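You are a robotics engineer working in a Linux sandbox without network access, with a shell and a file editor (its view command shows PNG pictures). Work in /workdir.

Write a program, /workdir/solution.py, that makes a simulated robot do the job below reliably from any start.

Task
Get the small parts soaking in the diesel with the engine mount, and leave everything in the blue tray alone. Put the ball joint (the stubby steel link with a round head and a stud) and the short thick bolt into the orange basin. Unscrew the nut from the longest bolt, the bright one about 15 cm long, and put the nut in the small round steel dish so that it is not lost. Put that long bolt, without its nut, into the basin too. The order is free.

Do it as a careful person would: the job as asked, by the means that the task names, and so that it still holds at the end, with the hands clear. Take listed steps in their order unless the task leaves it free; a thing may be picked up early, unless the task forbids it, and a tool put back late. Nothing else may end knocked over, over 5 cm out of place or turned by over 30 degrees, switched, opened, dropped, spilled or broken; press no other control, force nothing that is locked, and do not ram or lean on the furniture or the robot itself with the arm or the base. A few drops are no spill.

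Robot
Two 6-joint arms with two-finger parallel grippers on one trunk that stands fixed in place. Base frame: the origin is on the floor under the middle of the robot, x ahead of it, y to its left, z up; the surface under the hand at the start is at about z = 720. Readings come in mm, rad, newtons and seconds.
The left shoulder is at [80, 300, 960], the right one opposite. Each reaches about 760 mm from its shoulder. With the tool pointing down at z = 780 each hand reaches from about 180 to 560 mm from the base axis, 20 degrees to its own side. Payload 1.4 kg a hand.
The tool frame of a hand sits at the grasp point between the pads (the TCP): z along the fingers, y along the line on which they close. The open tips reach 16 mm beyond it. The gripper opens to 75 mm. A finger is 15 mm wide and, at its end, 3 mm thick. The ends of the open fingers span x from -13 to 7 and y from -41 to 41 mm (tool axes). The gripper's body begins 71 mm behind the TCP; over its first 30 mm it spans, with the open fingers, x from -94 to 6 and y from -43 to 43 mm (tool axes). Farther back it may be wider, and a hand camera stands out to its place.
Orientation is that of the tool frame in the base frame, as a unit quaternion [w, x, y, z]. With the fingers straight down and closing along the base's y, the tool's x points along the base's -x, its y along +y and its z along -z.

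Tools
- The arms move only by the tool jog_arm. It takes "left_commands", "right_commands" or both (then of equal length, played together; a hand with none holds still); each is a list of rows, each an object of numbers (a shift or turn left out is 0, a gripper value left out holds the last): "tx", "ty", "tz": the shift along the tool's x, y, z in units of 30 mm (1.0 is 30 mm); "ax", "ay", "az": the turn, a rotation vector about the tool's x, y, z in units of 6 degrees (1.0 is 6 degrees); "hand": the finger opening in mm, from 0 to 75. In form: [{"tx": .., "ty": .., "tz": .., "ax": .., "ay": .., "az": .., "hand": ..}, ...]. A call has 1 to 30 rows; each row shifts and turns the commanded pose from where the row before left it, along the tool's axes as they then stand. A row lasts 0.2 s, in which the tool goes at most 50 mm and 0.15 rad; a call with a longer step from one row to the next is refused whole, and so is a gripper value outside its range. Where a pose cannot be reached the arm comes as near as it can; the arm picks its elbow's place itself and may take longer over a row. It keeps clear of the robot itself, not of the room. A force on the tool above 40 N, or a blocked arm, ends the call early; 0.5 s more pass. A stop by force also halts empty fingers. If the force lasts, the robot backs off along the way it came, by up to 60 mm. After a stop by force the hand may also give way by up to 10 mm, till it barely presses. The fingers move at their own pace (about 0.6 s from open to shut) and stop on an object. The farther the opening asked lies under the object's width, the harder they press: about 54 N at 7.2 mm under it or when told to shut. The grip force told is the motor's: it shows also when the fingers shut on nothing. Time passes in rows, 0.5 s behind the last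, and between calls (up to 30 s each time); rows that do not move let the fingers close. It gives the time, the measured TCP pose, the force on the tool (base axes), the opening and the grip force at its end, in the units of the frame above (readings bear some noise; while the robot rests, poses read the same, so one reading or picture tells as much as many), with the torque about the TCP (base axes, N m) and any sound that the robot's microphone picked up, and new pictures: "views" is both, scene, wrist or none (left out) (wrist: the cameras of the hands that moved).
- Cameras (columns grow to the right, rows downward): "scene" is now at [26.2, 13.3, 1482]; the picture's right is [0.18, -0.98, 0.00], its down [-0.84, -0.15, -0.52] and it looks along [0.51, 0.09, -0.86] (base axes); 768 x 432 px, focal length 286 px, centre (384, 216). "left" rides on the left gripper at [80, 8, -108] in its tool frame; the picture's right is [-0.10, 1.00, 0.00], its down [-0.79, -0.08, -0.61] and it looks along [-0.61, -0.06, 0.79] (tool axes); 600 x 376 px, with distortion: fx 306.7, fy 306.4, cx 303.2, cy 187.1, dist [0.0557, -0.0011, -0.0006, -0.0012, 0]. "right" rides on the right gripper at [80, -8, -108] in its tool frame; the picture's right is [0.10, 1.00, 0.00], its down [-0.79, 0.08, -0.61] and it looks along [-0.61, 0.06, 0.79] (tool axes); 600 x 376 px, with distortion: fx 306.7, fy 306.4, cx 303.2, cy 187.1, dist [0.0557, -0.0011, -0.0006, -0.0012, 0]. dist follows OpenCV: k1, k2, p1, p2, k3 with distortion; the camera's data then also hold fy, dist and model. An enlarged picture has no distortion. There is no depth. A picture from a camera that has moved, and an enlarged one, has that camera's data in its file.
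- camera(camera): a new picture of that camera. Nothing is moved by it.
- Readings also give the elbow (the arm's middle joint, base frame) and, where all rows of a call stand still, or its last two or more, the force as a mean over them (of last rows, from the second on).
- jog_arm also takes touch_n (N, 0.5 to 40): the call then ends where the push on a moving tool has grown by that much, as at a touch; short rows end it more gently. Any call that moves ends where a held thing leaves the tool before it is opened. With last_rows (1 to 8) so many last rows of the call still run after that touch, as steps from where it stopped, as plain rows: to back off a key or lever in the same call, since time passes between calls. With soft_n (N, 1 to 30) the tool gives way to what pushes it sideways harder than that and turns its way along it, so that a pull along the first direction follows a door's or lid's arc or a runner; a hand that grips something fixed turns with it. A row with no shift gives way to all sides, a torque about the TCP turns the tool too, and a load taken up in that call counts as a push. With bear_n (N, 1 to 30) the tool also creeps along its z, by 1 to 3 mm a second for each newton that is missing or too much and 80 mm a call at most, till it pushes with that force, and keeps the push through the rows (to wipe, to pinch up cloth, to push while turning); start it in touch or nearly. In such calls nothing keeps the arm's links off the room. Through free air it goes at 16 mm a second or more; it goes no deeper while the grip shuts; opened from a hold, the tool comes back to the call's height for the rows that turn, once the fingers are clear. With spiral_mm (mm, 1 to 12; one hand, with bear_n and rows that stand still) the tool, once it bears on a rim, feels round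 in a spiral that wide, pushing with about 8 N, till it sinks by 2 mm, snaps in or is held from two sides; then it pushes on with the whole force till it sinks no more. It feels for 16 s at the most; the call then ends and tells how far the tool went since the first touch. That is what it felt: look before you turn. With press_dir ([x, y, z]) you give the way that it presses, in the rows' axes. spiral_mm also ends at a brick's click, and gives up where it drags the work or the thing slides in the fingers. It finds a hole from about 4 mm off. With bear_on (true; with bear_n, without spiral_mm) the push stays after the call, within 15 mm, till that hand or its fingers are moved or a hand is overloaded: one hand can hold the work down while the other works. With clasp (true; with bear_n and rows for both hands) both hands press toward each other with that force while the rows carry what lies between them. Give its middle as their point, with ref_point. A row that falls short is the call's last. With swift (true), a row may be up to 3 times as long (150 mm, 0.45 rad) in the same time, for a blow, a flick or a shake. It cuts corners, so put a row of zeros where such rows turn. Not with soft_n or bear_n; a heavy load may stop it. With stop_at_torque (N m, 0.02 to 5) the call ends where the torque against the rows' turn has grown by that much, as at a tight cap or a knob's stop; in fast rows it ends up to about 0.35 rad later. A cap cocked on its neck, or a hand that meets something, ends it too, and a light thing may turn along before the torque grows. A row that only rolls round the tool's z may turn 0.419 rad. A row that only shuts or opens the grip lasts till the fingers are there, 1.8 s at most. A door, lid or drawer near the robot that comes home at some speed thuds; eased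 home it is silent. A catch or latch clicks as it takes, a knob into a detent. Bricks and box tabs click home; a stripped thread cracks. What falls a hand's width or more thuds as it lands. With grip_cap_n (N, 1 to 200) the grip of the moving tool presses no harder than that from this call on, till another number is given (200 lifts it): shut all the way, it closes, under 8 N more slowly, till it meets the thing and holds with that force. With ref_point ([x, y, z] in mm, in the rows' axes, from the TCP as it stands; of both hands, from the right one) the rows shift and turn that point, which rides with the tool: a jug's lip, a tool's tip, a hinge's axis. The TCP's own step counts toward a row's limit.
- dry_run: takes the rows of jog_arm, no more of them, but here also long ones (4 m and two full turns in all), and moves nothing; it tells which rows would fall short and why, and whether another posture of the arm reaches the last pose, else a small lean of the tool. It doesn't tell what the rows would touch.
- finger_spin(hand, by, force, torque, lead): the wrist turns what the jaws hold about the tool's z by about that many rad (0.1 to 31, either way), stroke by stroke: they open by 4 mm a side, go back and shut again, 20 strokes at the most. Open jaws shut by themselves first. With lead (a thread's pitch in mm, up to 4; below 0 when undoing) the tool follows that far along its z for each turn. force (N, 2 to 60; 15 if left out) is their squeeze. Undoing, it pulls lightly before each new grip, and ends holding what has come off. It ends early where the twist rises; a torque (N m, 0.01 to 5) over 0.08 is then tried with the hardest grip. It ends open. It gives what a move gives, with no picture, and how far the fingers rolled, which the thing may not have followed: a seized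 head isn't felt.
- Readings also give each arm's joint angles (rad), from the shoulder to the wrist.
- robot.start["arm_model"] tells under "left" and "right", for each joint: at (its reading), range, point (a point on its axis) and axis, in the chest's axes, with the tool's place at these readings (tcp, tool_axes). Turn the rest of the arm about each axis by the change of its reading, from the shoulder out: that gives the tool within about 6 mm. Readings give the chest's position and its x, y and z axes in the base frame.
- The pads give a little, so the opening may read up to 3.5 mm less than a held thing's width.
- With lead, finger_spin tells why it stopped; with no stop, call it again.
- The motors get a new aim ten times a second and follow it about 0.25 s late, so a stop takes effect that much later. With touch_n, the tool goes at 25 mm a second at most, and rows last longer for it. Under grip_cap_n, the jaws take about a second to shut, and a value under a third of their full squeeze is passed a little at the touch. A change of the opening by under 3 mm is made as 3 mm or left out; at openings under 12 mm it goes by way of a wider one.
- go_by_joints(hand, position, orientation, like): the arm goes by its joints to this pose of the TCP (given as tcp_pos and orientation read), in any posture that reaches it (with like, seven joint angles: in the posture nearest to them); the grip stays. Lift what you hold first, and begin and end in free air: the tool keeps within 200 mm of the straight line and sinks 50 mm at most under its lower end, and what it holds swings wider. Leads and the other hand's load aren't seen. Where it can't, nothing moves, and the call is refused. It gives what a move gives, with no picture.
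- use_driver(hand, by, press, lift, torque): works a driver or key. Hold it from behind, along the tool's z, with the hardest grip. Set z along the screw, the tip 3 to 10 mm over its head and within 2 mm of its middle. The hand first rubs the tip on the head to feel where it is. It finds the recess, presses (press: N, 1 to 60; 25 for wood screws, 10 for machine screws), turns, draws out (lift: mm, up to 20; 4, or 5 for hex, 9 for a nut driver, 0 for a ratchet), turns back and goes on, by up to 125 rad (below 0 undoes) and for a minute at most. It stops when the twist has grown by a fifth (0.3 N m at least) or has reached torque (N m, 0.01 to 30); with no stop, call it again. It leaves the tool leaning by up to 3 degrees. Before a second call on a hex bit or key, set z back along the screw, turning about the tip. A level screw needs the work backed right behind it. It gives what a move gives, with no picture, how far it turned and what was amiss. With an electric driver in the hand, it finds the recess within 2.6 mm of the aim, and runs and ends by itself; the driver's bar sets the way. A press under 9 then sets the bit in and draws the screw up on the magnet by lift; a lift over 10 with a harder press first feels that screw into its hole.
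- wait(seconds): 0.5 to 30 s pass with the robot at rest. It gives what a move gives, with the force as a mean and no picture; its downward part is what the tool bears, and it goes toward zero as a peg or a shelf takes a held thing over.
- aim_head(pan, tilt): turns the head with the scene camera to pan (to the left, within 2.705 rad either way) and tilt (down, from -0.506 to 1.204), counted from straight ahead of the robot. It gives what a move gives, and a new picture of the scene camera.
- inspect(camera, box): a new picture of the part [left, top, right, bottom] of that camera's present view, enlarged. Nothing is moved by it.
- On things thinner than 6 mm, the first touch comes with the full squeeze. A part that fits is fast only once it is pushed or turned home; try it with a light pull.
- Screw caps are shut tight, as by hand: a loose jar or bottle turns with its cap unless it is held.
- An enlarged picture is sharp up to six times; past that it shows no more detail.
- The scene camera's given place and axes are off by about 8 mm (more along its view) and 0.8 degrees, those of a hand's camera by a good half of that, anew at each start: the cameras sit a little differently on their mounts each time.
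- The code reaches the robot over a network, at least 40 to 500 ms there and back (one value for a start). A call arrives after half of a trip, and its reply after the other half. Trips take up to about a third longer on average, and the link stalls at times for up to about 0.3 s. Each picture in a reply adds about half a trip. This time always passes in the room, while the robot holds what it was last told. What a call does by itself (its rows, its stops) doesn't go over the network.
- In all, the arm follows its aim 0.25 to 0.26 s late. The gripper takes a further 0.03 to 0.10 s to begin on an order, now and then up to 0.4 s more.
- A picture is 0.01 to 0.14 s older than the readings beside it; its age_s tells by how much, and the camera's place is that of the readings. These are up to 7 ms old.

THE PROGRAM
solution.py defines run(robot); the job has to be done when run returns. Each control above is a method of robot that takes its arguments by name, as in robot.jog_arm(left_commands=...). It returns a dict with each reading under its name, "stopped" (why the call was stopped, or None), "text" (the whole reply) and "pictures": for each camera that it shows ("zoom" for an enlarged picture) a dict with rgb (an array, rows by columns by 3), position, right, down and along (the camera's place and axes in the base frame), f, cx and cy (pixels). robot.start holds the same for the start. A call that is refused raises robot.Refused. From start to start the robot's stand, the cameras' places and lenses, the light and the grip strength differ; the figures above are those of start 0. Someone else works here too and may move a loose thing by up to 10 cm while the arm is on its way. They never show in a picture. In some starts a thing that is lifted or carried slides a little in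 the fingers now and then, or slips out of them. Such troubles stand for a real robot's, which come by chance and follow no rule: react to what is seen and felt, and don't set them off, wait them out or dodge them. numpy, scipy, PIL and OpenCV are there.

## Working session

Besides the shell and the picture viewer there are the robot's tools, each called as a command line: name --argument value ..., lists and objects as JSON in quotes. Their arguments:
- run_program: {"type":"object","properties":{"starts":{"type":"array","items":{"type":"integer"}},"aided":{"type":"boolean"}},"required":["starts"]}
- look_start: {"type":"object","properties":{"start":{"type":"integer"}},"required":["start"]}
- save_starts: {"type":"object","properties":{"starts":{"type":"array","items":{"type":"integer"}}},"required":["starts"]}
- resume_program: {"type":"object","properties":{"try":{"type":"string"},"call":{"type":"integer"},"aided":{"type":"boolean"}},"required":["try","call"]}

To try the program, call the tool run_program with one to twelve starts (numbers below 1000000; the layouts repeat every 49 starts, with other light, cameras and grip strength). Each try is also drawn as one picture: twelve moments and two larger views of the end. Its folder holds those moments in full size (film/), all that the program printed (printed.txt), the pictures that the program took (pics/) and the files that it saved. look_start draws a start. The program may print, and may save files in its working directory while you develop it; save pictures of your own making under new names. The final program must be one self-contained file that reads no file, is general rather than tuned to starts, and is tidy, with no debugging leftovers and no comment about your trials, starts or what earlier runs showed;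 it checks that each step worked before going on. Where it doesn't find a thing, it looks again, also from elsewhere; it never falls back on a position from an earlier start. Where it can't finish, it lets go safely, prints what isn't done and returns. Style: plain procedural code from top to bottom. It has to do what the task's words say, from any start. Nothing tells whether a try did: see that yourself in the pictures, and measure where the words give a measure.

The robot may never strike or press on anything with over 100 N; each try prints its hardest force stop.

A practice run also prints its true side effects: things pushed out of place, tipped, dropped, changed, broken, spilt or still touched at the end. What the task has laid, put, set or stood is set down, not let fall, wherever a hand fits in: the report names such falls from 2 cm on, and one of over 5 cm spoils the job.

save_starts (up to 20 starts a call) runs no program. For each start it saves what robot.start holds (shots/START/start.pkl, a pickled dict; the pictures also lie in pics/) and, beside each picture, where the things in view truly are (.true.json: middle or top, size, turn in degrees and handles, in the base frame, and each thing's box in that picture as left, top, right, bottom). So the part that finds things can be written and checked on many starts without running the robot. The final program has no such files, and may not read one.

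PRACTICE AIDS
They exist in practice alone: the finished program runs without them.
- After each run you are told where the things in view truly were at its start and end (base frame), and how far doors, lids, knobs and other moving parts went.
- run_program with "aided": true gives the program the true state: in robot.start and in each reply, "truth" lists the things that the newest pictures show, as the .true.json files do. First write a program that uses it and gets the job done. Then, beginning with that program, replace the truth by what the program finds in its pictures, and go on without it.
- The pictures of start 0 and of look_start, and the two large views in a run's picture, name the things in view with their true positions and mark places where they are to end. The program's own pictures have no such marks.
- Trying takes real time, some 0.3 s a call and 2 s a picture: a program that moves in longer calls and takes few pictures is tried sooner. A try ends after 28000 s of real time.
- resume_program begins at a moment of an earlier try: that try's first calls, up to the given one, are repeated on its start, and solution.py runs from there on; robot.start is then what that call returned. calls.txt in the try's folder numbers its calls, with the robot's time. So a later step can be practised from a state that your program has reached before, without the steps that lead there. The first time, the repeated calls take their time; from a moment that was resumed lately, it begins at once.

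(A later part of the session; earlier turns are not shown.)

View /workdir/runs/026_start14/film.png

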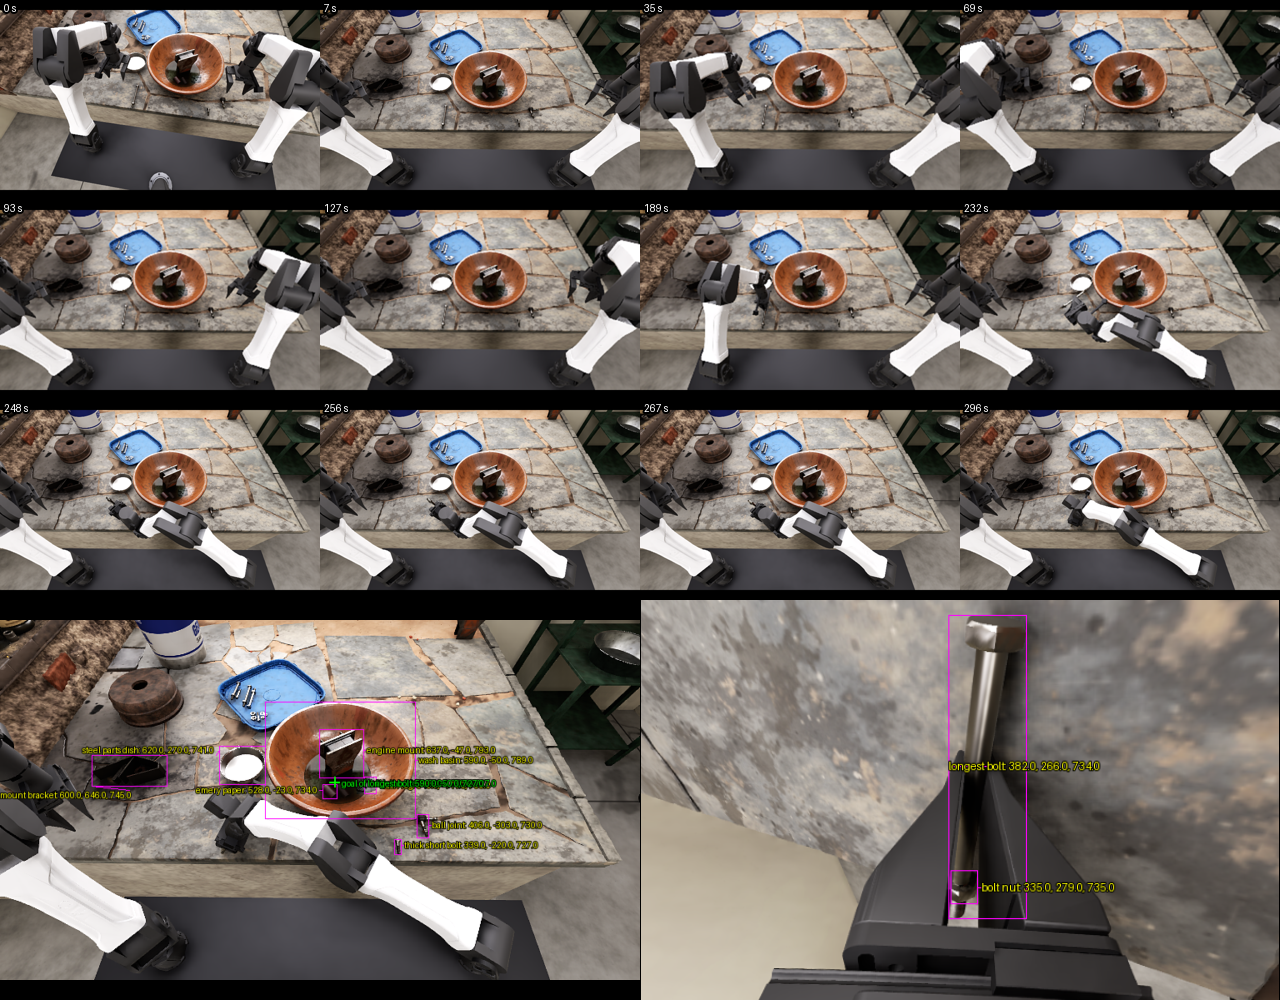

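```bash
cd /workdir; wc -l src/*.py; cat src/10_head.py src/20_arm.py
```

```text
  141 src/10_head.py
  321 src/20_arm.py
  226 src/30_cam.py
  245 src/40_find.py
  158 src/50_handle.py
  138 src/60_nut.py
  139 src/80_begin.py
 1368 total
"""Puts the ball joint, the short bolt and the long bolt in the basin, and the long bolt's nut in the dish.

Lengths are in mm.  A pose is a 4 x 4 matrix in the base frame.
"""
from collections import Counter
from itertools import product

import cv2
import numpy as np
from scipy.ndimage import map_coordinates
from scipy.optimize import least_squares
from scipy.spatial.transform import Rotation

BENCH = 720.0
BENCH_AREA = np.array([250, 750, -560, 560])
HANDS = ("left", "right")
SIDE = {"left": 1, "right": -1}
OTHER = {"left": "right", "right": "left"}
DOWN = np.diag([-1.0, 1.0, -1.0])
UP = np.array([0.0, 0.0, 1.0])
POSE_SCALE = np.array([1, 1, 1, 0.005, 0.005, 0.005])

# The gripper in its tool frame; a finger's y counts outward from its pad.
TIP = 16.0
WRIST_SAG = 0.014
FINGERTIP = np.array([(6, 6.3, -4.3), (6, 2.8, 15.7), (6, 0, 15.7), (-4.6, 0, 15.7), (-14.7, 0.1, 5.7), (-28.7, 0.9, -10.3)])
FINGER_HULL = np.array([(7, -1, 17), (7, 4, 17), (-6, -1, 17), (9, 34, -71), (9, -1, -71), (-94, -1, -71)])
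BODY_HULL = np.array([(x, y, -68) for x in (10, -94) for y in (-80, 80)])

# The upper front edge (x, z) of the beam that bears the shoulders.
BEAM_EDGE = np.array([150, 830])

# The vessels' walls as (radius, height over the bench), and the engine mount as blocks behind its front plate.
BASIN_WALL = [(85, 4), (98, 9), (120, 19), (140, 31), (180, 75), (215, 137)]
DISH_WALL = [(65, 13), (74, 42)]
MOUNT_BLOCKS = np.array([[(0, -42, 0), (58, 42, 70)], [(0, -64, 55), (84, 64, 142)]], float)

# The parts as round pieces (from, to, radius, finish) in their own plane, x pointing to the threaded tip;
# the height of that plane when they lie on the bench; where along x they are gripped; their middle.
BOLT = [((-73, 0), (-66.5, 0), 9.3, "hex"), ((-66.5, 0), (45, 0), 5, "smooth"), ((45, 0), (73, 0), 5, "thread")]
HEXAGON = [(6.5 * np.cos(angle), 6.5 * np.sin(angle)) for angle in np.radians(range(0, 361, 60))]
PARTS = {
    "long bolt": {"pieces": BOLT + [((45, 0), (53.4, 0), 9.3, "hex")], "height": 8.5, "grips": (-45, -10, 25), "middle": (0, 0, 0)},
    "bare bolt": {"pieces": BOLT, "height": 7, "grips": (-45, -10, 25), "middle": (0, 0, 0)},
    "short bolt": {"pieces": [((-21, 0), (-14.5, 0), 9.3, "hex"), ((-14.5, 0), (-2, 0), 5, "smooth"),
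                              ((-2, 0), (21, 0), 5, "thread")], "height": 7, "grips": (3, 13), "middle": (0, 0, 0)},
    "ball joint": {"pieces": [((0, -12), (0, -7), 11.5, "black"), ((0, -7), (0, 12), 13.5, "black"),
                              ((0, 12), (0, 16), 10, "black"), ((0, 16), (0, 32), 5.7, "smooth"),
                              ((0, 32), (0, 49), 4.5, "thread"), ((0, 37), (0, 45), 7.6, "hex"),
                              ((10, 0), (27, 0), 6.5, "smooth"), ((27, 0), (58, 0), 5, "thread"),
                              ((37, 0), (45, 0), 8.7, "hex")], "height": 11, "grips": (40,), "middle": (18, 10, 0)},
    "nut": {"pieces": [((-3, 0), (3, 0), 3, "black"), *((a, b, 3.3, "hex") for a, b in zip(HEXAGON, HEXAGON[1:]))],
            "height": 5, "grips": (0,), "middle": (0, 0, 0)},
}
# A finish's grey, and the strength and relative width of its highlight.
FINISHES = {"smooth": (45, 140, 0.45), "thread": (45, 0, 1), "black": (25, 0, 1), "hex": (55, 105, 0.55)}
NUT_WIDTH, THREAD_PITCH = 17.0, 1.5

# The right tool in the long bolt's frame when it holds the bolt from the side, its camera towards the head.
SIDE_GRIP = np.array([[-1.0, 0, 0, -10], [0, 0, -1, 4], [0, -1, 0, 0], [0, 0, 0, 1]])

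# Where the parts are to lie in the basin, in the mount's axes: in front of its plate, clear of the emery paper.
SOAKING_PLACES = {"bare bolt": (-19, 5), "ball joint": (-58, -12), "short bolt": (-36, -60)}

# Places on the free bench that both hands reach: x and y from the basin's middle, and the cost of choosing each.
WORK_PLACES = [(x, y, 0.03 * np.hypot(x + 213, y - 270)) for x in (-198, -168) for y in (290, 250, 330, 210)]

# Views of the bench beside the basin: x and y from the basin's middle, z, and the tool's yaw, pitch and lean.
CALIBRATION_POSES = [(-240, 330, 820, 0, 0, 0), (-220, 330, 930, 0, 10, 0), (-190, 400, 860, -70, 0, 0),
                     (-190, 330, 880, 70, 0, 0), (-210, 420, 880, 0, -15, 25), (-210, 290, 900, 0, -15, -25),
                     (-225, -260, 870, -135, -28, -52)]

# What the program has read, measured and done so far; filled by run().
S = {}


class Setback(Exception):
    """A step did not work."""


# ---------------------------------------------------------------- geometry

def turn(vector):
    return cv2.Rodrigues(np.asarray(vector, float))[0]


def turn_of(matrix):
    return Rotation.from_matrix(matrix).as_rotvec()


def about(axis, degrees):
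    return turn(np.eye(3)["xyz".index(axis)] * np.radians(degrees))


def frame(place=(0, 0, 0), axes=np.eye(3)):
    pose = np.eye(4)
    pose[:3, :3], pose[:3, 3] = axes, place
    return pose


def inverse(pose):
    return frame(-pose[:3, :3].T @ pose[:3, 3], pose[:3, :3].T)


def carry(pose, points):
    return np.asarray(points, float) @ pose[:3, :3].T + pose[:3, 3]


def shifted(pose, shift):
    return frame(pose[:3, 3] + shift, pose[:3, :3])


def backed(pose, distance):
    return pose @ frame((0, 0, -distance))


def nudged(pose, change):
    """The pose shifted by change[:3] and turned about its own origin by change[3:]."""
    return frame(pose[:3, 3] + change[:3], turn(change[3:]) @ pose[:3, :3])


def change_between(a, b):
    return np.r_[b[:3, 3] - a[:3, 3], turn_of(b[:3, :3] @ a[:3, :3].T)]


def distance(a, b):
    return np.linalg.norm(a[:3, 3] - b[:3, 3])


def degrees_between(a, b):
    return np.degrees(np.linalg.norm(change_between(a, b)[3:]))


def unit(vectors):
    return vectors / np.linalg.norm(vectors, axis=-1, keepdims=True)


def heading(vector):
    return np.degrees(np.arctan2(vector[1], vector[0]))


# ---------------------------------------------------------------- arm model

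def chain(hand, joints, errors=np.zeros(14)):
    """The tool's pose, the joints' axes and the joints' places.

    The errors are those of the joints' zeros, of the shoulder's place and lean, and the wrist's sag.
    """
    model = S["model"][hand]
    angles = joints + errors[:7] - model["at"]
    angles[4] += errors[13] * np.sin(joints[1] + joints[3] + joints[4])
    axes, places = np.zeros((7, 3)), np.zeros((7, 3))
    rotation, shift = turn(errors[10:13]), S["chest"] + errors[7:10]
    for i in range(7):
        axes[i], places[i] = rotation @ model["axis"][i], rotation @ model["point"][i] + shift
        rotation = rotation @ turn(model["axis"][i] * angles[i])
        shift = places[i] - rotation @ model["point"][i]
    return frame(rotation @ model["tcp"] + shift, rotation @ model["tool_axes"].T), axes, places


def joint_limits(hand, spare):
    """The lowest and highest readings that keep the joints off their stops, whatever the errors of their zeros."""
    (low, high), errors, spare = S["model"][hand]["range"].T, S["errors"][hand][:7], spare * (np.arange(7) != 2)
    return low + spare - np.minimum(errors, 0), high - spare - np.maximum(errors, 0)


def gap_to_trunk(hand, joints):
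    """How much nearer the robot would let the camera, the gripper and the forearm come to its shoulders and their beam."""
    tool, _, places = chain(hand, joints)
    points = np.vstack([carry(tool, [(80, 0, -108), (-78, 45, -62), (-78, -45, -62), (-44, 0, -165)]),
                        np.linspace(places[4], places[3], 7)[:4]])
    gaps = np.linalg.norm(np.maximum(points[:, ::2] - BEAM_EDGE, 0), axis=1) - [41, 42, 42, 62, 77, 60, 48, 42]
    return min(gaps.min(), points[0, 0] - BEAM_EDGE[0])


def posture(hand, pose, seed=None, spare=0.1):
    """Joint angles that reach the pose with some travel to spare, or None."""
    if np.linalg.norm(carry(pose, (-44, 0, -165)) - S["chest"] - S["model"][hand]["point"][1]) > 620:
        return None
    low, high = joint_limits(hand, spare)
    low[3] += 0.3 + 2 * spare
    joints = np.array([0, 0.6, 0, 1.6, 0.5, 1.57, 0]) if seed is None else seed
    for _ in range(25):
        tool, axes, places = chain(hand, joints, S["errors"][hand])
        miss = change_between(tool, pose) * [1, 1, 1, 200, 200, 200]
        if np.linalg.norm(miss) < 0.1:
            return joints if gap_to_trunk(hand, joints) > 80 * spare else None
        rate = np.vstack([np.cross(axes, tool[:3, 3] - places).T, 200 * axes.T])
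        step = rate.T @ np.linalg.solve(rate @ rate.T + 25 * np.eye(6), miss)
        joints, before = np.clip(joints + step * min(1, 0.5 / np.abs(step).max()), low, high), joints
        if np.abs(joints - before).max() < 1e-5:
            break
    return None


def joints_of(hand):
    return np.array(S["reading"][hand + "_joint angles"])


def opening(hand):
    return S["reading"][hand + "_gripper_width"]


def read_pose(hand):
    w, x, y, z = S["reading"][hand + "_orientation"]
    return frame(S["reading"][hand + "_tcp_pos"], Rotation.from_quat([x, y, z, w]).as_matrix())


def correction(hand, joints, errors):
    """What takes the pose that the motors report to the pose that the hand really has."""
    return chain(hand, joints, errors)[0] @ inverse(chain(hand, joints)[0])


def hand_pose(hand):
    return correction(hand, joints_of(hand), S["errors"][hand]) @ read_pose(hand)


def held_pose(hand):
    return hand_pose(hand) @ S["in hand"][hand]


# ---------------------------------------------------------------- clearance

def strut(a, b, radius, end_radius=None):
    """Balls (x, y, z, radius) that fill a rod from a to b."""
    count = 2 + int(np.linalg.norm(np.subtract(b, a)) / max(radius, 12))
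    return np.linspace([*a, radius], [*b, end_radius or radius], count)


def placed(pose, balls):
    return np.c_[carry(pose, balls[:, :3]), balls[:, 3]]


def part_balls(name):
    return np.vstack([strut((*start, 0), (*end, 0), radius) for start, end, radius, _ in PARTS[name]["pieces"]])


def load_balls(hand):
    """What the hand holds, in its tool frame."""
    name = S["held"][hand]
    return placed(S["in hand"][hand], part_balls(name)) if name else np.zeros((0, 4))


def gripper_balls(hand, width):
    rods = [strut((-8, -28, -86), (-8, 28, -86), 17), strut((-80, -28, -86), (-80, 28, -86), 17),
            strut((-44, 0, -110), (-44, 0, -165), 36), strut((-15, 0, -120), (80, 0, -118), 10),
            [[88, 8 * SIDE[hand], -118, 22]]]
    for side in (1, -1):
        tip, root = side * (width / 2 + 2), side * (width / 2 + 16)
        rods += [strut((3, tip, 12), (-6, root, -62), 3.5, 14), strut((-3, tip, 12), (-72, root, -62), 3.5, 14),
                 strut((-6, root, -62), (-78, root, -62), 14), strut((-8, 28 * side, -86), (-80, 28 * side, -86), 17)]
    return np.vstack(rods)


def arm_balls(hand, joints, in_tool):
    """The forearm and the wrist in this posture, with balls that ride on the tool."""
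    tool, _, places = chain(hand, joints, S["errors"][hand])
    wrist = carry(tool, (-44, 0, -165))
    return np.vstack([placed(tool, in_tool), strut(places[3], places[4], 45),
                      strut(places[4], places[5], 40), strut(wrist, wrist + 1.5 * (places[5] - wrist), 36)])


def gap_to_bowl(balls, middle, profile):
    """Distances of balls from a wall of revolution, given as (radius, height) corners."""
    points = np.c_[np.linalg.norm(balls[:, :2] - middle, axis=1), balls[:, 2] - BENCH][:, None]
    start, along = np.array(profile[:-1], float), np.diff(profile, axis=0)
    part = np.clip(((points - start) * along).sum(2) / (along ** 2).sum(1), 0, 1)
    return np.linalg.norm(points - start - part[..., None] * along, axis=2).min(1) - balls[:, 3]


def gap_to_mount(balls):
    inside = carry(inverse(S["mount"]), balls[:, :3])
    gaps = [np.linalg.norm(np.maximum(np.maximum(low - inside, inside - high), 0), axis=1) for low, high in MOUNT_BLOCKS]
    return np.min(gaps, axis=0) - balls[:, 3]


def gap_between(some, others):
    return (np.linalg.norm(some[:, None, :3] - others[:, :3], axis=2) - some[:, 3:] - others[:, 3]).min()


def floor_under(points):
    """The height of the bench, or of a vessel's floor, under these points."""
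    floor = np.zeros(len(points))
    for middle, profile in ((S["basin"], BASIN_WALL[:4]), (S["dish"], DISH_WALL[:1])):
        floor += np.interp(np.linalg.norm(points[:, :2] - middle, axis=1), *zip(*profile), right=0)
    return BENCH + floor


def clearance(balls):
    """The least distance of the balls from the room; fingertips and parts may come down to the floor."""
    bulky = balls[balls[:, 3] >= 14]
    return min(gap_to_mount(balls).min(), gap_to_bowl(balls, S["dish"], DISH_WALL).min(),
               gap_to_bowl(balls, S["basin"], BASIN_WALL[3:]).min() - 5,
               (bulky[:, 2] - bulky[:, 3] - floor_under(bulky)).min() + 5)


def room_at(hand, pose, in_tool):
    """The arm's clearance with the tool at this pose; far below zero if it is out of reach."""
    joints = posture(hand, pose)
    return -1000 if joints is None else clearance(arm_balls(hand, joints, in_tool))


# ---------------------------------------------------------------- motion

def act(tool, **arguments):
    try:
        reply = getattr(S["robot"], tool)(**arguments)
    except S["robot"].Refused as refusal:
        raise Setback("%s was refused: %s" % (tool, refusal))
    if "left_tcp_pos" in reply:
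        S["reading"] = reply
    return reply


def row_for(change, aim):
    step = np.r_[change[:3] @ aim[:3, :3] / 30, np.degrees(change[3:]) @ aim[:3, :3] / 6]
    return dict(zip(("tx", "ty", "tz", "ax", "ay", "az"), step.tolist()))


def follow(hand, poses, pace, grip=None, swift=False):
    """Sets the grip, then leads the command through these poses, as the motors count them."""
    rows, aim = [] if grip is None else [{"hand": float(grip)}], S["aim"][hand]
    for pose in poses:
        change = change_between(aim, pose)
        count = int(max(np.linalg.norm(change[:3]) / pace, np.linalg.norm(change[3:]) / (0.42 if swift else 0.13))) + 1
        for _ in range(count):
            rows.append(row_for(change / count, aim))
            aim = nudged(aim, change / count)
    rows.append({"tz": 0.0})
    for first in range(0, len(rows), 30):
        stopped = act("jog_arm", **{hand + "_commands": rows[first:first + 30]}, swift=swift)["stopped"]
        if stopped:
            S["aim"][hand] = read_pose(hand)
            raise Setback("the %s hand was stopped: %s" % (hand, stopped))
    S["aim"][hand] = aim
    if distance(read_pose(hand), aim) > 25:
        rest = row_for(change_between(read_pose(hand), aim), read_pose(hand))
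        if "fall short" in act("dry_run", **{hand + "_commands": [rest]})["text"]:
            note("ASTRAY", hand, change_between(read_pose(hand), aim), joints_of(hand), act("dry_run", **{hand + "_commands": [rest]})["text"][:150])
            S["aim"][hand] = read_pose(hand)


def as_read(hand, poses):
    """What the motors will report along this path of true poses."""
    joints, path = joints_of(hand), []
    for pose in poses:
        joints = posture(hand, pose, joints, spare=0.02)
        if joints is None:
            raise Setback("the %s hand cannot reach a pose that it needs" % hand)
        path.append(inverse(correction(hand, joints, S["errors"][hand])) @ pose)
    return path


def settle(hand, pose, within, tries=4):
    """Takes up the lag of the soft joints, and keeps the allowance for the moves that follow."""
    wanted = as_read(hand, [pose])[0]
    for _ in range(tries):
        if distance(read_pose(hand), wanted) < within and degrees_between(read_pose(hand), wanted) < 1.2:
            break
        follow(hand, [nudged(S["aim"][hand], 0.85 * change_between(read_pose(hand), wanted))], 15)
    S["aim"][hand] = wanted


def line(hand, pose, pace=25, within=None, grip=None):
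    follow(hand, as_read(hand, [pose]), pace, grip)
    if within:
        settle(hand, pose, within)


def set_grip(hand, width):
    follow(hand, [], 1, width)
    return opening(hand)


def sweep(start, end):
    return np.linspace(start, end, 2 + int(np.abs(end - start).max() / 0.07))[1:]


def detours(hand, joints):
    """Postures around this one: swung aside, raised or drawn in, or with the tool shifted up and away from the basin."""
    low, high = joint_limits(hand, 0.03)
    tool = chain(hand, joints, S["errors"][hand])[0]
    outward, aside = np.r_[unit(tool[:2, 3] - S["basin"]), 0], np.array([0, SIDE[hand], 0])
    shifts = [way + height * UP for way in (0, 45 * outward, 60 * aside, 130 * aside) for height in (30, 90, 170)]
    moved = [posture(hand, shifted(tool, shift), joints, spare=0.03) for shift in shifts]
    return [via for via in moved if via is not None] + [
        np.clip(joints + [swing, shoulder, 0, elbow, -shoulder - elbow, 0, 0], low, high)
        for swing, shoulder, elbow in product((0, 0.15, -0.15), (0, -0.12, -0.25, -0.45), (0, 0.2, -0.12, -0.25, -0.45))]


def plan_way(hand, start, end, margin, retreat):
    """The shortest way, as postures, that keeps the arm and its load clear by the margin (by less near its ends), or None.

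    The load comes no nearer to the bench's edge than at the way's ends, but for the retreat.
    """
    in_tool, other_tool = (np.vstack([gripper_balls(h, opening(h)), load_balls(h)]) for h in (hand, OTHER[hand]))
    other_arm = arm_balls(OTHER[hand], joints_of(OTHER[hand]), other_tool)

    def room(joints):
        balls = arm_balls(hand, joints, in_tool)
        return min(clearance(balls), gap_between(balls, other_arm), (balls[:, 2] - balls[:, 3]).min() - BENCH + 15)

    def clear(way):
        for joints in [*way[2::5], *way]:
            tool = chain(hand, joints)[0]
            if gap_to_trunk(hand, joints) < to_trunk:
                return False
            if S["held"][hand] and tool[0, 3] < min(at[0, 3] for _, at in ends) - retreat:
                return False
            if room(joints) < min(margin, *[gap - 5 + margin / 150 * distance(at, tool) for gap, at in ends]):
                return False
        return True

    def branches(way):
        longer = [np.vstack([way, sweep(way[-1], via)]) for via in detours(hand, way[-1])]
        return [branch for branch in longer if clear(branch[len(way):])]

    def ways_out(joints):
        ways = branches([joints])
        if ways and room(joints) < margin:
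            ways += branches(max(ways, key=lambda way: min(room(way[-1]), margin) - 0.1 * len(way)))
        tracks = [np.array([chain(hand, joints)[0][:3, 3] for joints in way]) for way in ways]
        return [(np.linalg.norm(np.diff(track, axis=0), axis=1).sum(), track[-1], way) for track, way in zip(tracks, ways)]

    to_trunk = min(4, gap_to_trunk(hand, start) - 1, gap_to_trunk(hand, end) - 1)
    ends = [(room(joints), chain(hand, joints)[0]) for joints in (start, end)]
    if clear(sweep(start, end)):
        return sweep(start, end)
    pairs = [(out + 0.5 * np.linalg.norm(a - b) + back, first, last)
             for (out, a, first), (back, b, last) in product(ways_out(start), ways_out(end))]
    for _, first, last in sorted(pairs, key=lambda pair: pair[0]):
        if clear(sweep(first[-1], last[-1])):
            return np.vstack([first[1:], sweep(first[-1], last[-1]), last[-2::-1]])
    return None


def travel(hand, pose, within=None):
    """Swings the arm to the pose, well clear of everything."""
    end = posture(hand, pose, spare=0.03)
    if end is None:
        raise Setback("the %s hand cannot reach a pose that it needs" % hand)
    for margin, retreat in (45, 8), (35, 8), (30, 25), (25, 200), (18, 200):
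        way = plan_way(hand, joints_of(hand), end, margin, retreat)
        if way is not None:
            break
    else:
        raise Setback("there is no clear way for the %s hand" % hand)
    if margin < 45 or len(way) > 40: note("travel", hand, margin, len(way), "top", max(chain(hand, joints)[0][2, 3] for joints in way))
    follow(hand, [chain(hand, joints)[0] for joints in way], 45)
    if within:
        settle(hand, pose, within)


def parking_pose(hand):
    return frame((300, 520 * SIDE[hand], 960), about("z", 45 * SIDE[hand]) @ DOWN)


def park(hand):
    if distance(hand_pose(hand), parking_pose(hand)) > 40:
        travel(hand, parking_pose(hand))
```

```bash
cd /workdir; cat src/50_handle.py
```

```text
# ---------------------------------------------------------------- taking and setting down

def holds(hand):
    return 5 < opening(hand) < 35


def plan_grasp(hand, name, lying):
    """The best way to grip the lying part across its axis: the tool's pose and the part's pose in it, or None.

    A small part may be taken askew; the closing fingers then turn it straight.
    """
    fingers, tips = gripper_balls(hand, 36), np.array([(x, y, TIP) for x in (-5, 6) for y in (-8, 8)])
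    others = [placed(pose, part_balls(other)) for other, pose in S["lying"].items() if other != name]
    skews = {"nut": range(0, 180, 30), "short bolt": (0, 15, -15, 30, -30), "ball joint": (0, 15, -15)}.get(name, (0,))
    grips, options = PARTS[name]["grips"], []
    for grip, swing, skew, pitch, lean in product(grips, (0, 180), skews, (0, 12, 24, 36, 45, 52, -15, -30), range(-30, 31, 10)):
        straight = frame(carry(lying, (grip, 0, 0)), about("z", skew) @ lying[:3, :3]) @ frame((-grip, 0, 0))
        axes = about("z", heading(straight[:, 0]) + swing) @ about("x", 180 + lean) @ about("y", -pitch)
        grasp = frame(carry(lying, (grip, 0, 0)), axes)
        grasp = backed(grasp, (carry(grasp, tips)[:, 2].min() - BENCH - 1) / axes[2, 2])
        cost = 0.15 * abs(pitch) + 0.5 * abs(lean) + (name != "nut") * (0.2 * abs(skew) + swing / 15) + abs(grip - grips[0]) ** 0.75
        cost += 8 * sum(distance(grasp, missed) < 8 and degrees_between(grasp, missed) < 5 for missed in S["missed"])
        balls = placed(grasp, fingers)
        gap = min(clearance(balls), 20, *[gap_between(balls, other) + 10 for other in others])
        options.append((gap - cost, gap, cost, grasp, straight))
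    best = (-1000, None)
    for hope, gap, cost, grasp, straight in sorted(options, key=lambda option: -option[0]):
        if hope > best[0] and gap > 3:
            gap = min(gap, room_at(hand, grasp, fingers), room_at(hand, backed(grasp, 60), fingers))
            if gap > 3 and gap - cost > best[0]:
                best = (gap - cost, (grasp, inverse(grasp) @ straight))
                S["gap"] = gap
    if best[1]: note("grasp", hand, name, "merit", best[0], "gap", S["gap"], "z", best[1][0][:3, 2], "y", best[1][0][:3, 1], "grip", inverse(best[1][1])[:3, 3])
    return best[1]


def still_there(hand, name, lying):
    """Whether the hand's camera sees the part where the head's camera saw it."""
    view, area = look(hand), area_around(lying[:2, 3], 110)
    score, seen = find_part(name, [view], area, np.ones((220, 220), bool), like=lying)
    aside = np.cross(seen[:3, 3] - lying[:3, 3], unit(lying[:3, 3] - view["pose"][:3, 3]))
    return score > 0.3 and np.linalg.norm(aside) < 7 and (degrees_between(seen, lying) < 18 or name == "nut")


def take(hand, name, grasp, in_hand):
    """Takes up a lying part after a last look at it from close by; that look is overruled if the head sees no change."""
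    lying = S["lying"][name]
    set_grip(hand, 36)
    travel(hand, backed(grasp, 60), within=3)
    if distance(lying, S["doubted"]) > 3 and not still_there(hand, name, lying):
        S["doubted"] = lying
        raise Setback("the %s is not where it was" % name)
    above = shifted(grasp, (1.5 + 11 * abs(grasp[2, 1])) * UP)
    line(hand, backed(above, 15), within=1.2)
    line(hand, above, pace=5)
    settle(hand, above, 2.5, tries=2)
    note("above grasp", change_between(hand_pose(hand), above)[:3], S["reading"][hand + "_wrist_force"])
    line(hand, grasp)
    note("at grasp", change_between(hand_pose(hand), grasp)[:3], S["reading"][hand + "_wrist_force"])
    set_grip(hand, 0)
    note("gripped", name, opening(hand), change_between(hand_pose(hand), grasp)[:3], S["reading"][hand + "_wrist_force"])
    if not 5 < opening(hand) < 24:
        S["missed"].append(grasp)
        raise Setback("the %s hand missed the %s" % (hand, name))
    S["held"][hand], S["in hand"][hand] = name, in_hand
    del S["lying"][name]
    line(hand, shifted(backed(grasp, 20), 6 * UP), pace=8)


def plan_release(hand, spots, yaws):
    """The best way to lay the held part low and flat at one of the spots (x, y, cost): the tool's pose and its way out."""
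    name, load = S["held"][hand], load_balls(hand)
    in_tool = np.vstack([gripper_balls(hand, opening(hand) + 14), load])
    from_middle = inverse(S["in hand"][hand] @ frame(PARTS[name]["middle"]))
    pitches = {"long bolt": (0, 2, -2), "bare bolt": (0, 2, -2), "nut": range(-50, 51, 10)}.get(name, range(-30, 31, 10))
    options = []
    for yaw, pitch, roll in product(yaws, pitches, range(0, 360, 10)):
        turned = frame(axes=about("z", yaw) @ about("y", pitch) @ about("x", roll)) @ from_middle
        for x, y, cost in spots if turned[2, 2] < -0.45 else ():
            balls = placed(shifted(turned, (x, y, 0)), in_tool)
            level = (floor_under(balls) + balls[:, 3] - balls[:, 2]).max() + 1.5
            cost += 6 * turned[2, 2] + 0.6 * balls[-len(load):, 2].max()
            options += [(cost + height, shifted(turned, (x, y, height))) for height in (level, level + 6)]
    best = (-np.inf, None)
    for cost, tool in sorted(options, key=lambda option: option[0]):
        if 15 - cost < best[0]:
            break
        balls = placed(tool, in_tool)
        gap = min(clearance(balls), 15)
        merit = gap - cost - 0.4 * max([0] + [4 - gap_between(balls, laid) for laid in S["laid"]])
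        if gap > 3 and merit > best[0] and room_at(hand, tool, in_tool) > gap - 3:
            for away in unit(np.outer((0, 1, 4), UP) - tool[:3, 2]):
                if min(room_at(hand, shifted(tool, step * away), in_tool) for step in (30, 60, 90)) > gap - 3:
                    best = (merit, (tool, away))
                    S["gap"] = gap
                    break
    if best[1] is None:
        raise Setback("the %s hand has no way to set the %s down" % (hand, name))
    tool, away = best[1]; note("release", hand, name, "gap", S["gap"], "middle", carry(tool @ inverse(from_middle), (0, 0, 0)), "top", placed(tool, load)[:, 2].max(), "axis", (tool @ inverse(from_middle))[:3, 0], "z", tool[:3, 2], "away", away)
    return best[1]


def set_down(hand, tool, away):
    """Lowers the held part from the start of its way in, lets go and comes out again."""
    line(hand, shifted(tool, 12 * away), pace=15, within=2)
    line(hand, tool, pace=5)
    settle(hand, tool, 4, tries=1)
    if distance(hand_pose(hand), tool) > 20:
        raise Setback("the %s hand does not get down to its place" % hand)
    if not holds(hand):
        raise Setback("the %s is no longer in the %s hand" % (S["held"][hand], hand))
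    note("at release", change_between(hand_pose(hand), tool)[:3])
    set_grip(hand, opening(hand) + 14)
    S["held"][hand] = None
    line(hand, shifted(tool, 90 * away), pace=12)


def put_in_basin(hand):
    name, planned_for = S["held"][hand], None
    for _ in range(4):
        if not find_basin() and planned_for is None:
            raise Setback("the basin is not to be seen")
        if S["basin"] is planned_for:
            laid = placed(tool, load_balls(hand))
            set_down(hand, tool, away)
            S["laid"].append(laid)
            return S["delivered"].add(name)
        planned_for = S["basin"]
        spots = [(*carry(S["mount"], (*np.add(SOAKING_PLACES[name], shift), 0))[:2], 0.4 * np.hypot(*shift))
                 for shift in ((0, 0), (-6, 0), (-14, 0), (-4, 12), (-4, -12))]
        turns = (90, -90, 84, -84, 96, -96) if name == "bare bolt" else range(0, 360, 15)
        tool, away = plan_release(hand, spots, heading(S["mount"][:, 0]) + np.array(turns))
        travel(hand, shifted(tool, 90 * away), within=4)
    raise Setback("the basin keeps moving")


def put_in_dish(hand):
    for _ in range(4):
        planned_for = S["dish"]
        inward = unit(S["model"][hand]["point"][0][:2] - planned_for)
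        spots = [(*(planned_for + shift * inward), 0.1 * abs(shift)) for shift in (0, 15, -15, -30)]
        tool, away = plan_release(hand, spots, heading(inward) + np.arange(0, 360, 20))
        travel(hand, shifted(tool, 90 * away), within=4)
        if not (find_dish(hand, area_around(planned_for, 200)) or find_dish("scene", area_around(planned_for, 200))):
            raise Setback("the dish is not to be seen")
        if np.linalg.norm(S["dish"] - planned_for) < 10:
            set_down(hand, tool, away)
            return S["delivered"].add("nut")
    raise Setback("the dish keeps moving")


def put_back(hand):
    """Lays the held part on the free bench, where both hands reach it, its tip towards the robot."""
    tool, away = plan_release(hand, WORK_PLACES + np.r_[S["basin"], 0], range(120, 241, 15))
    travel(hand, shifted(tool, 90 * away), within=4)
    set_down(hand, tool, away)
```

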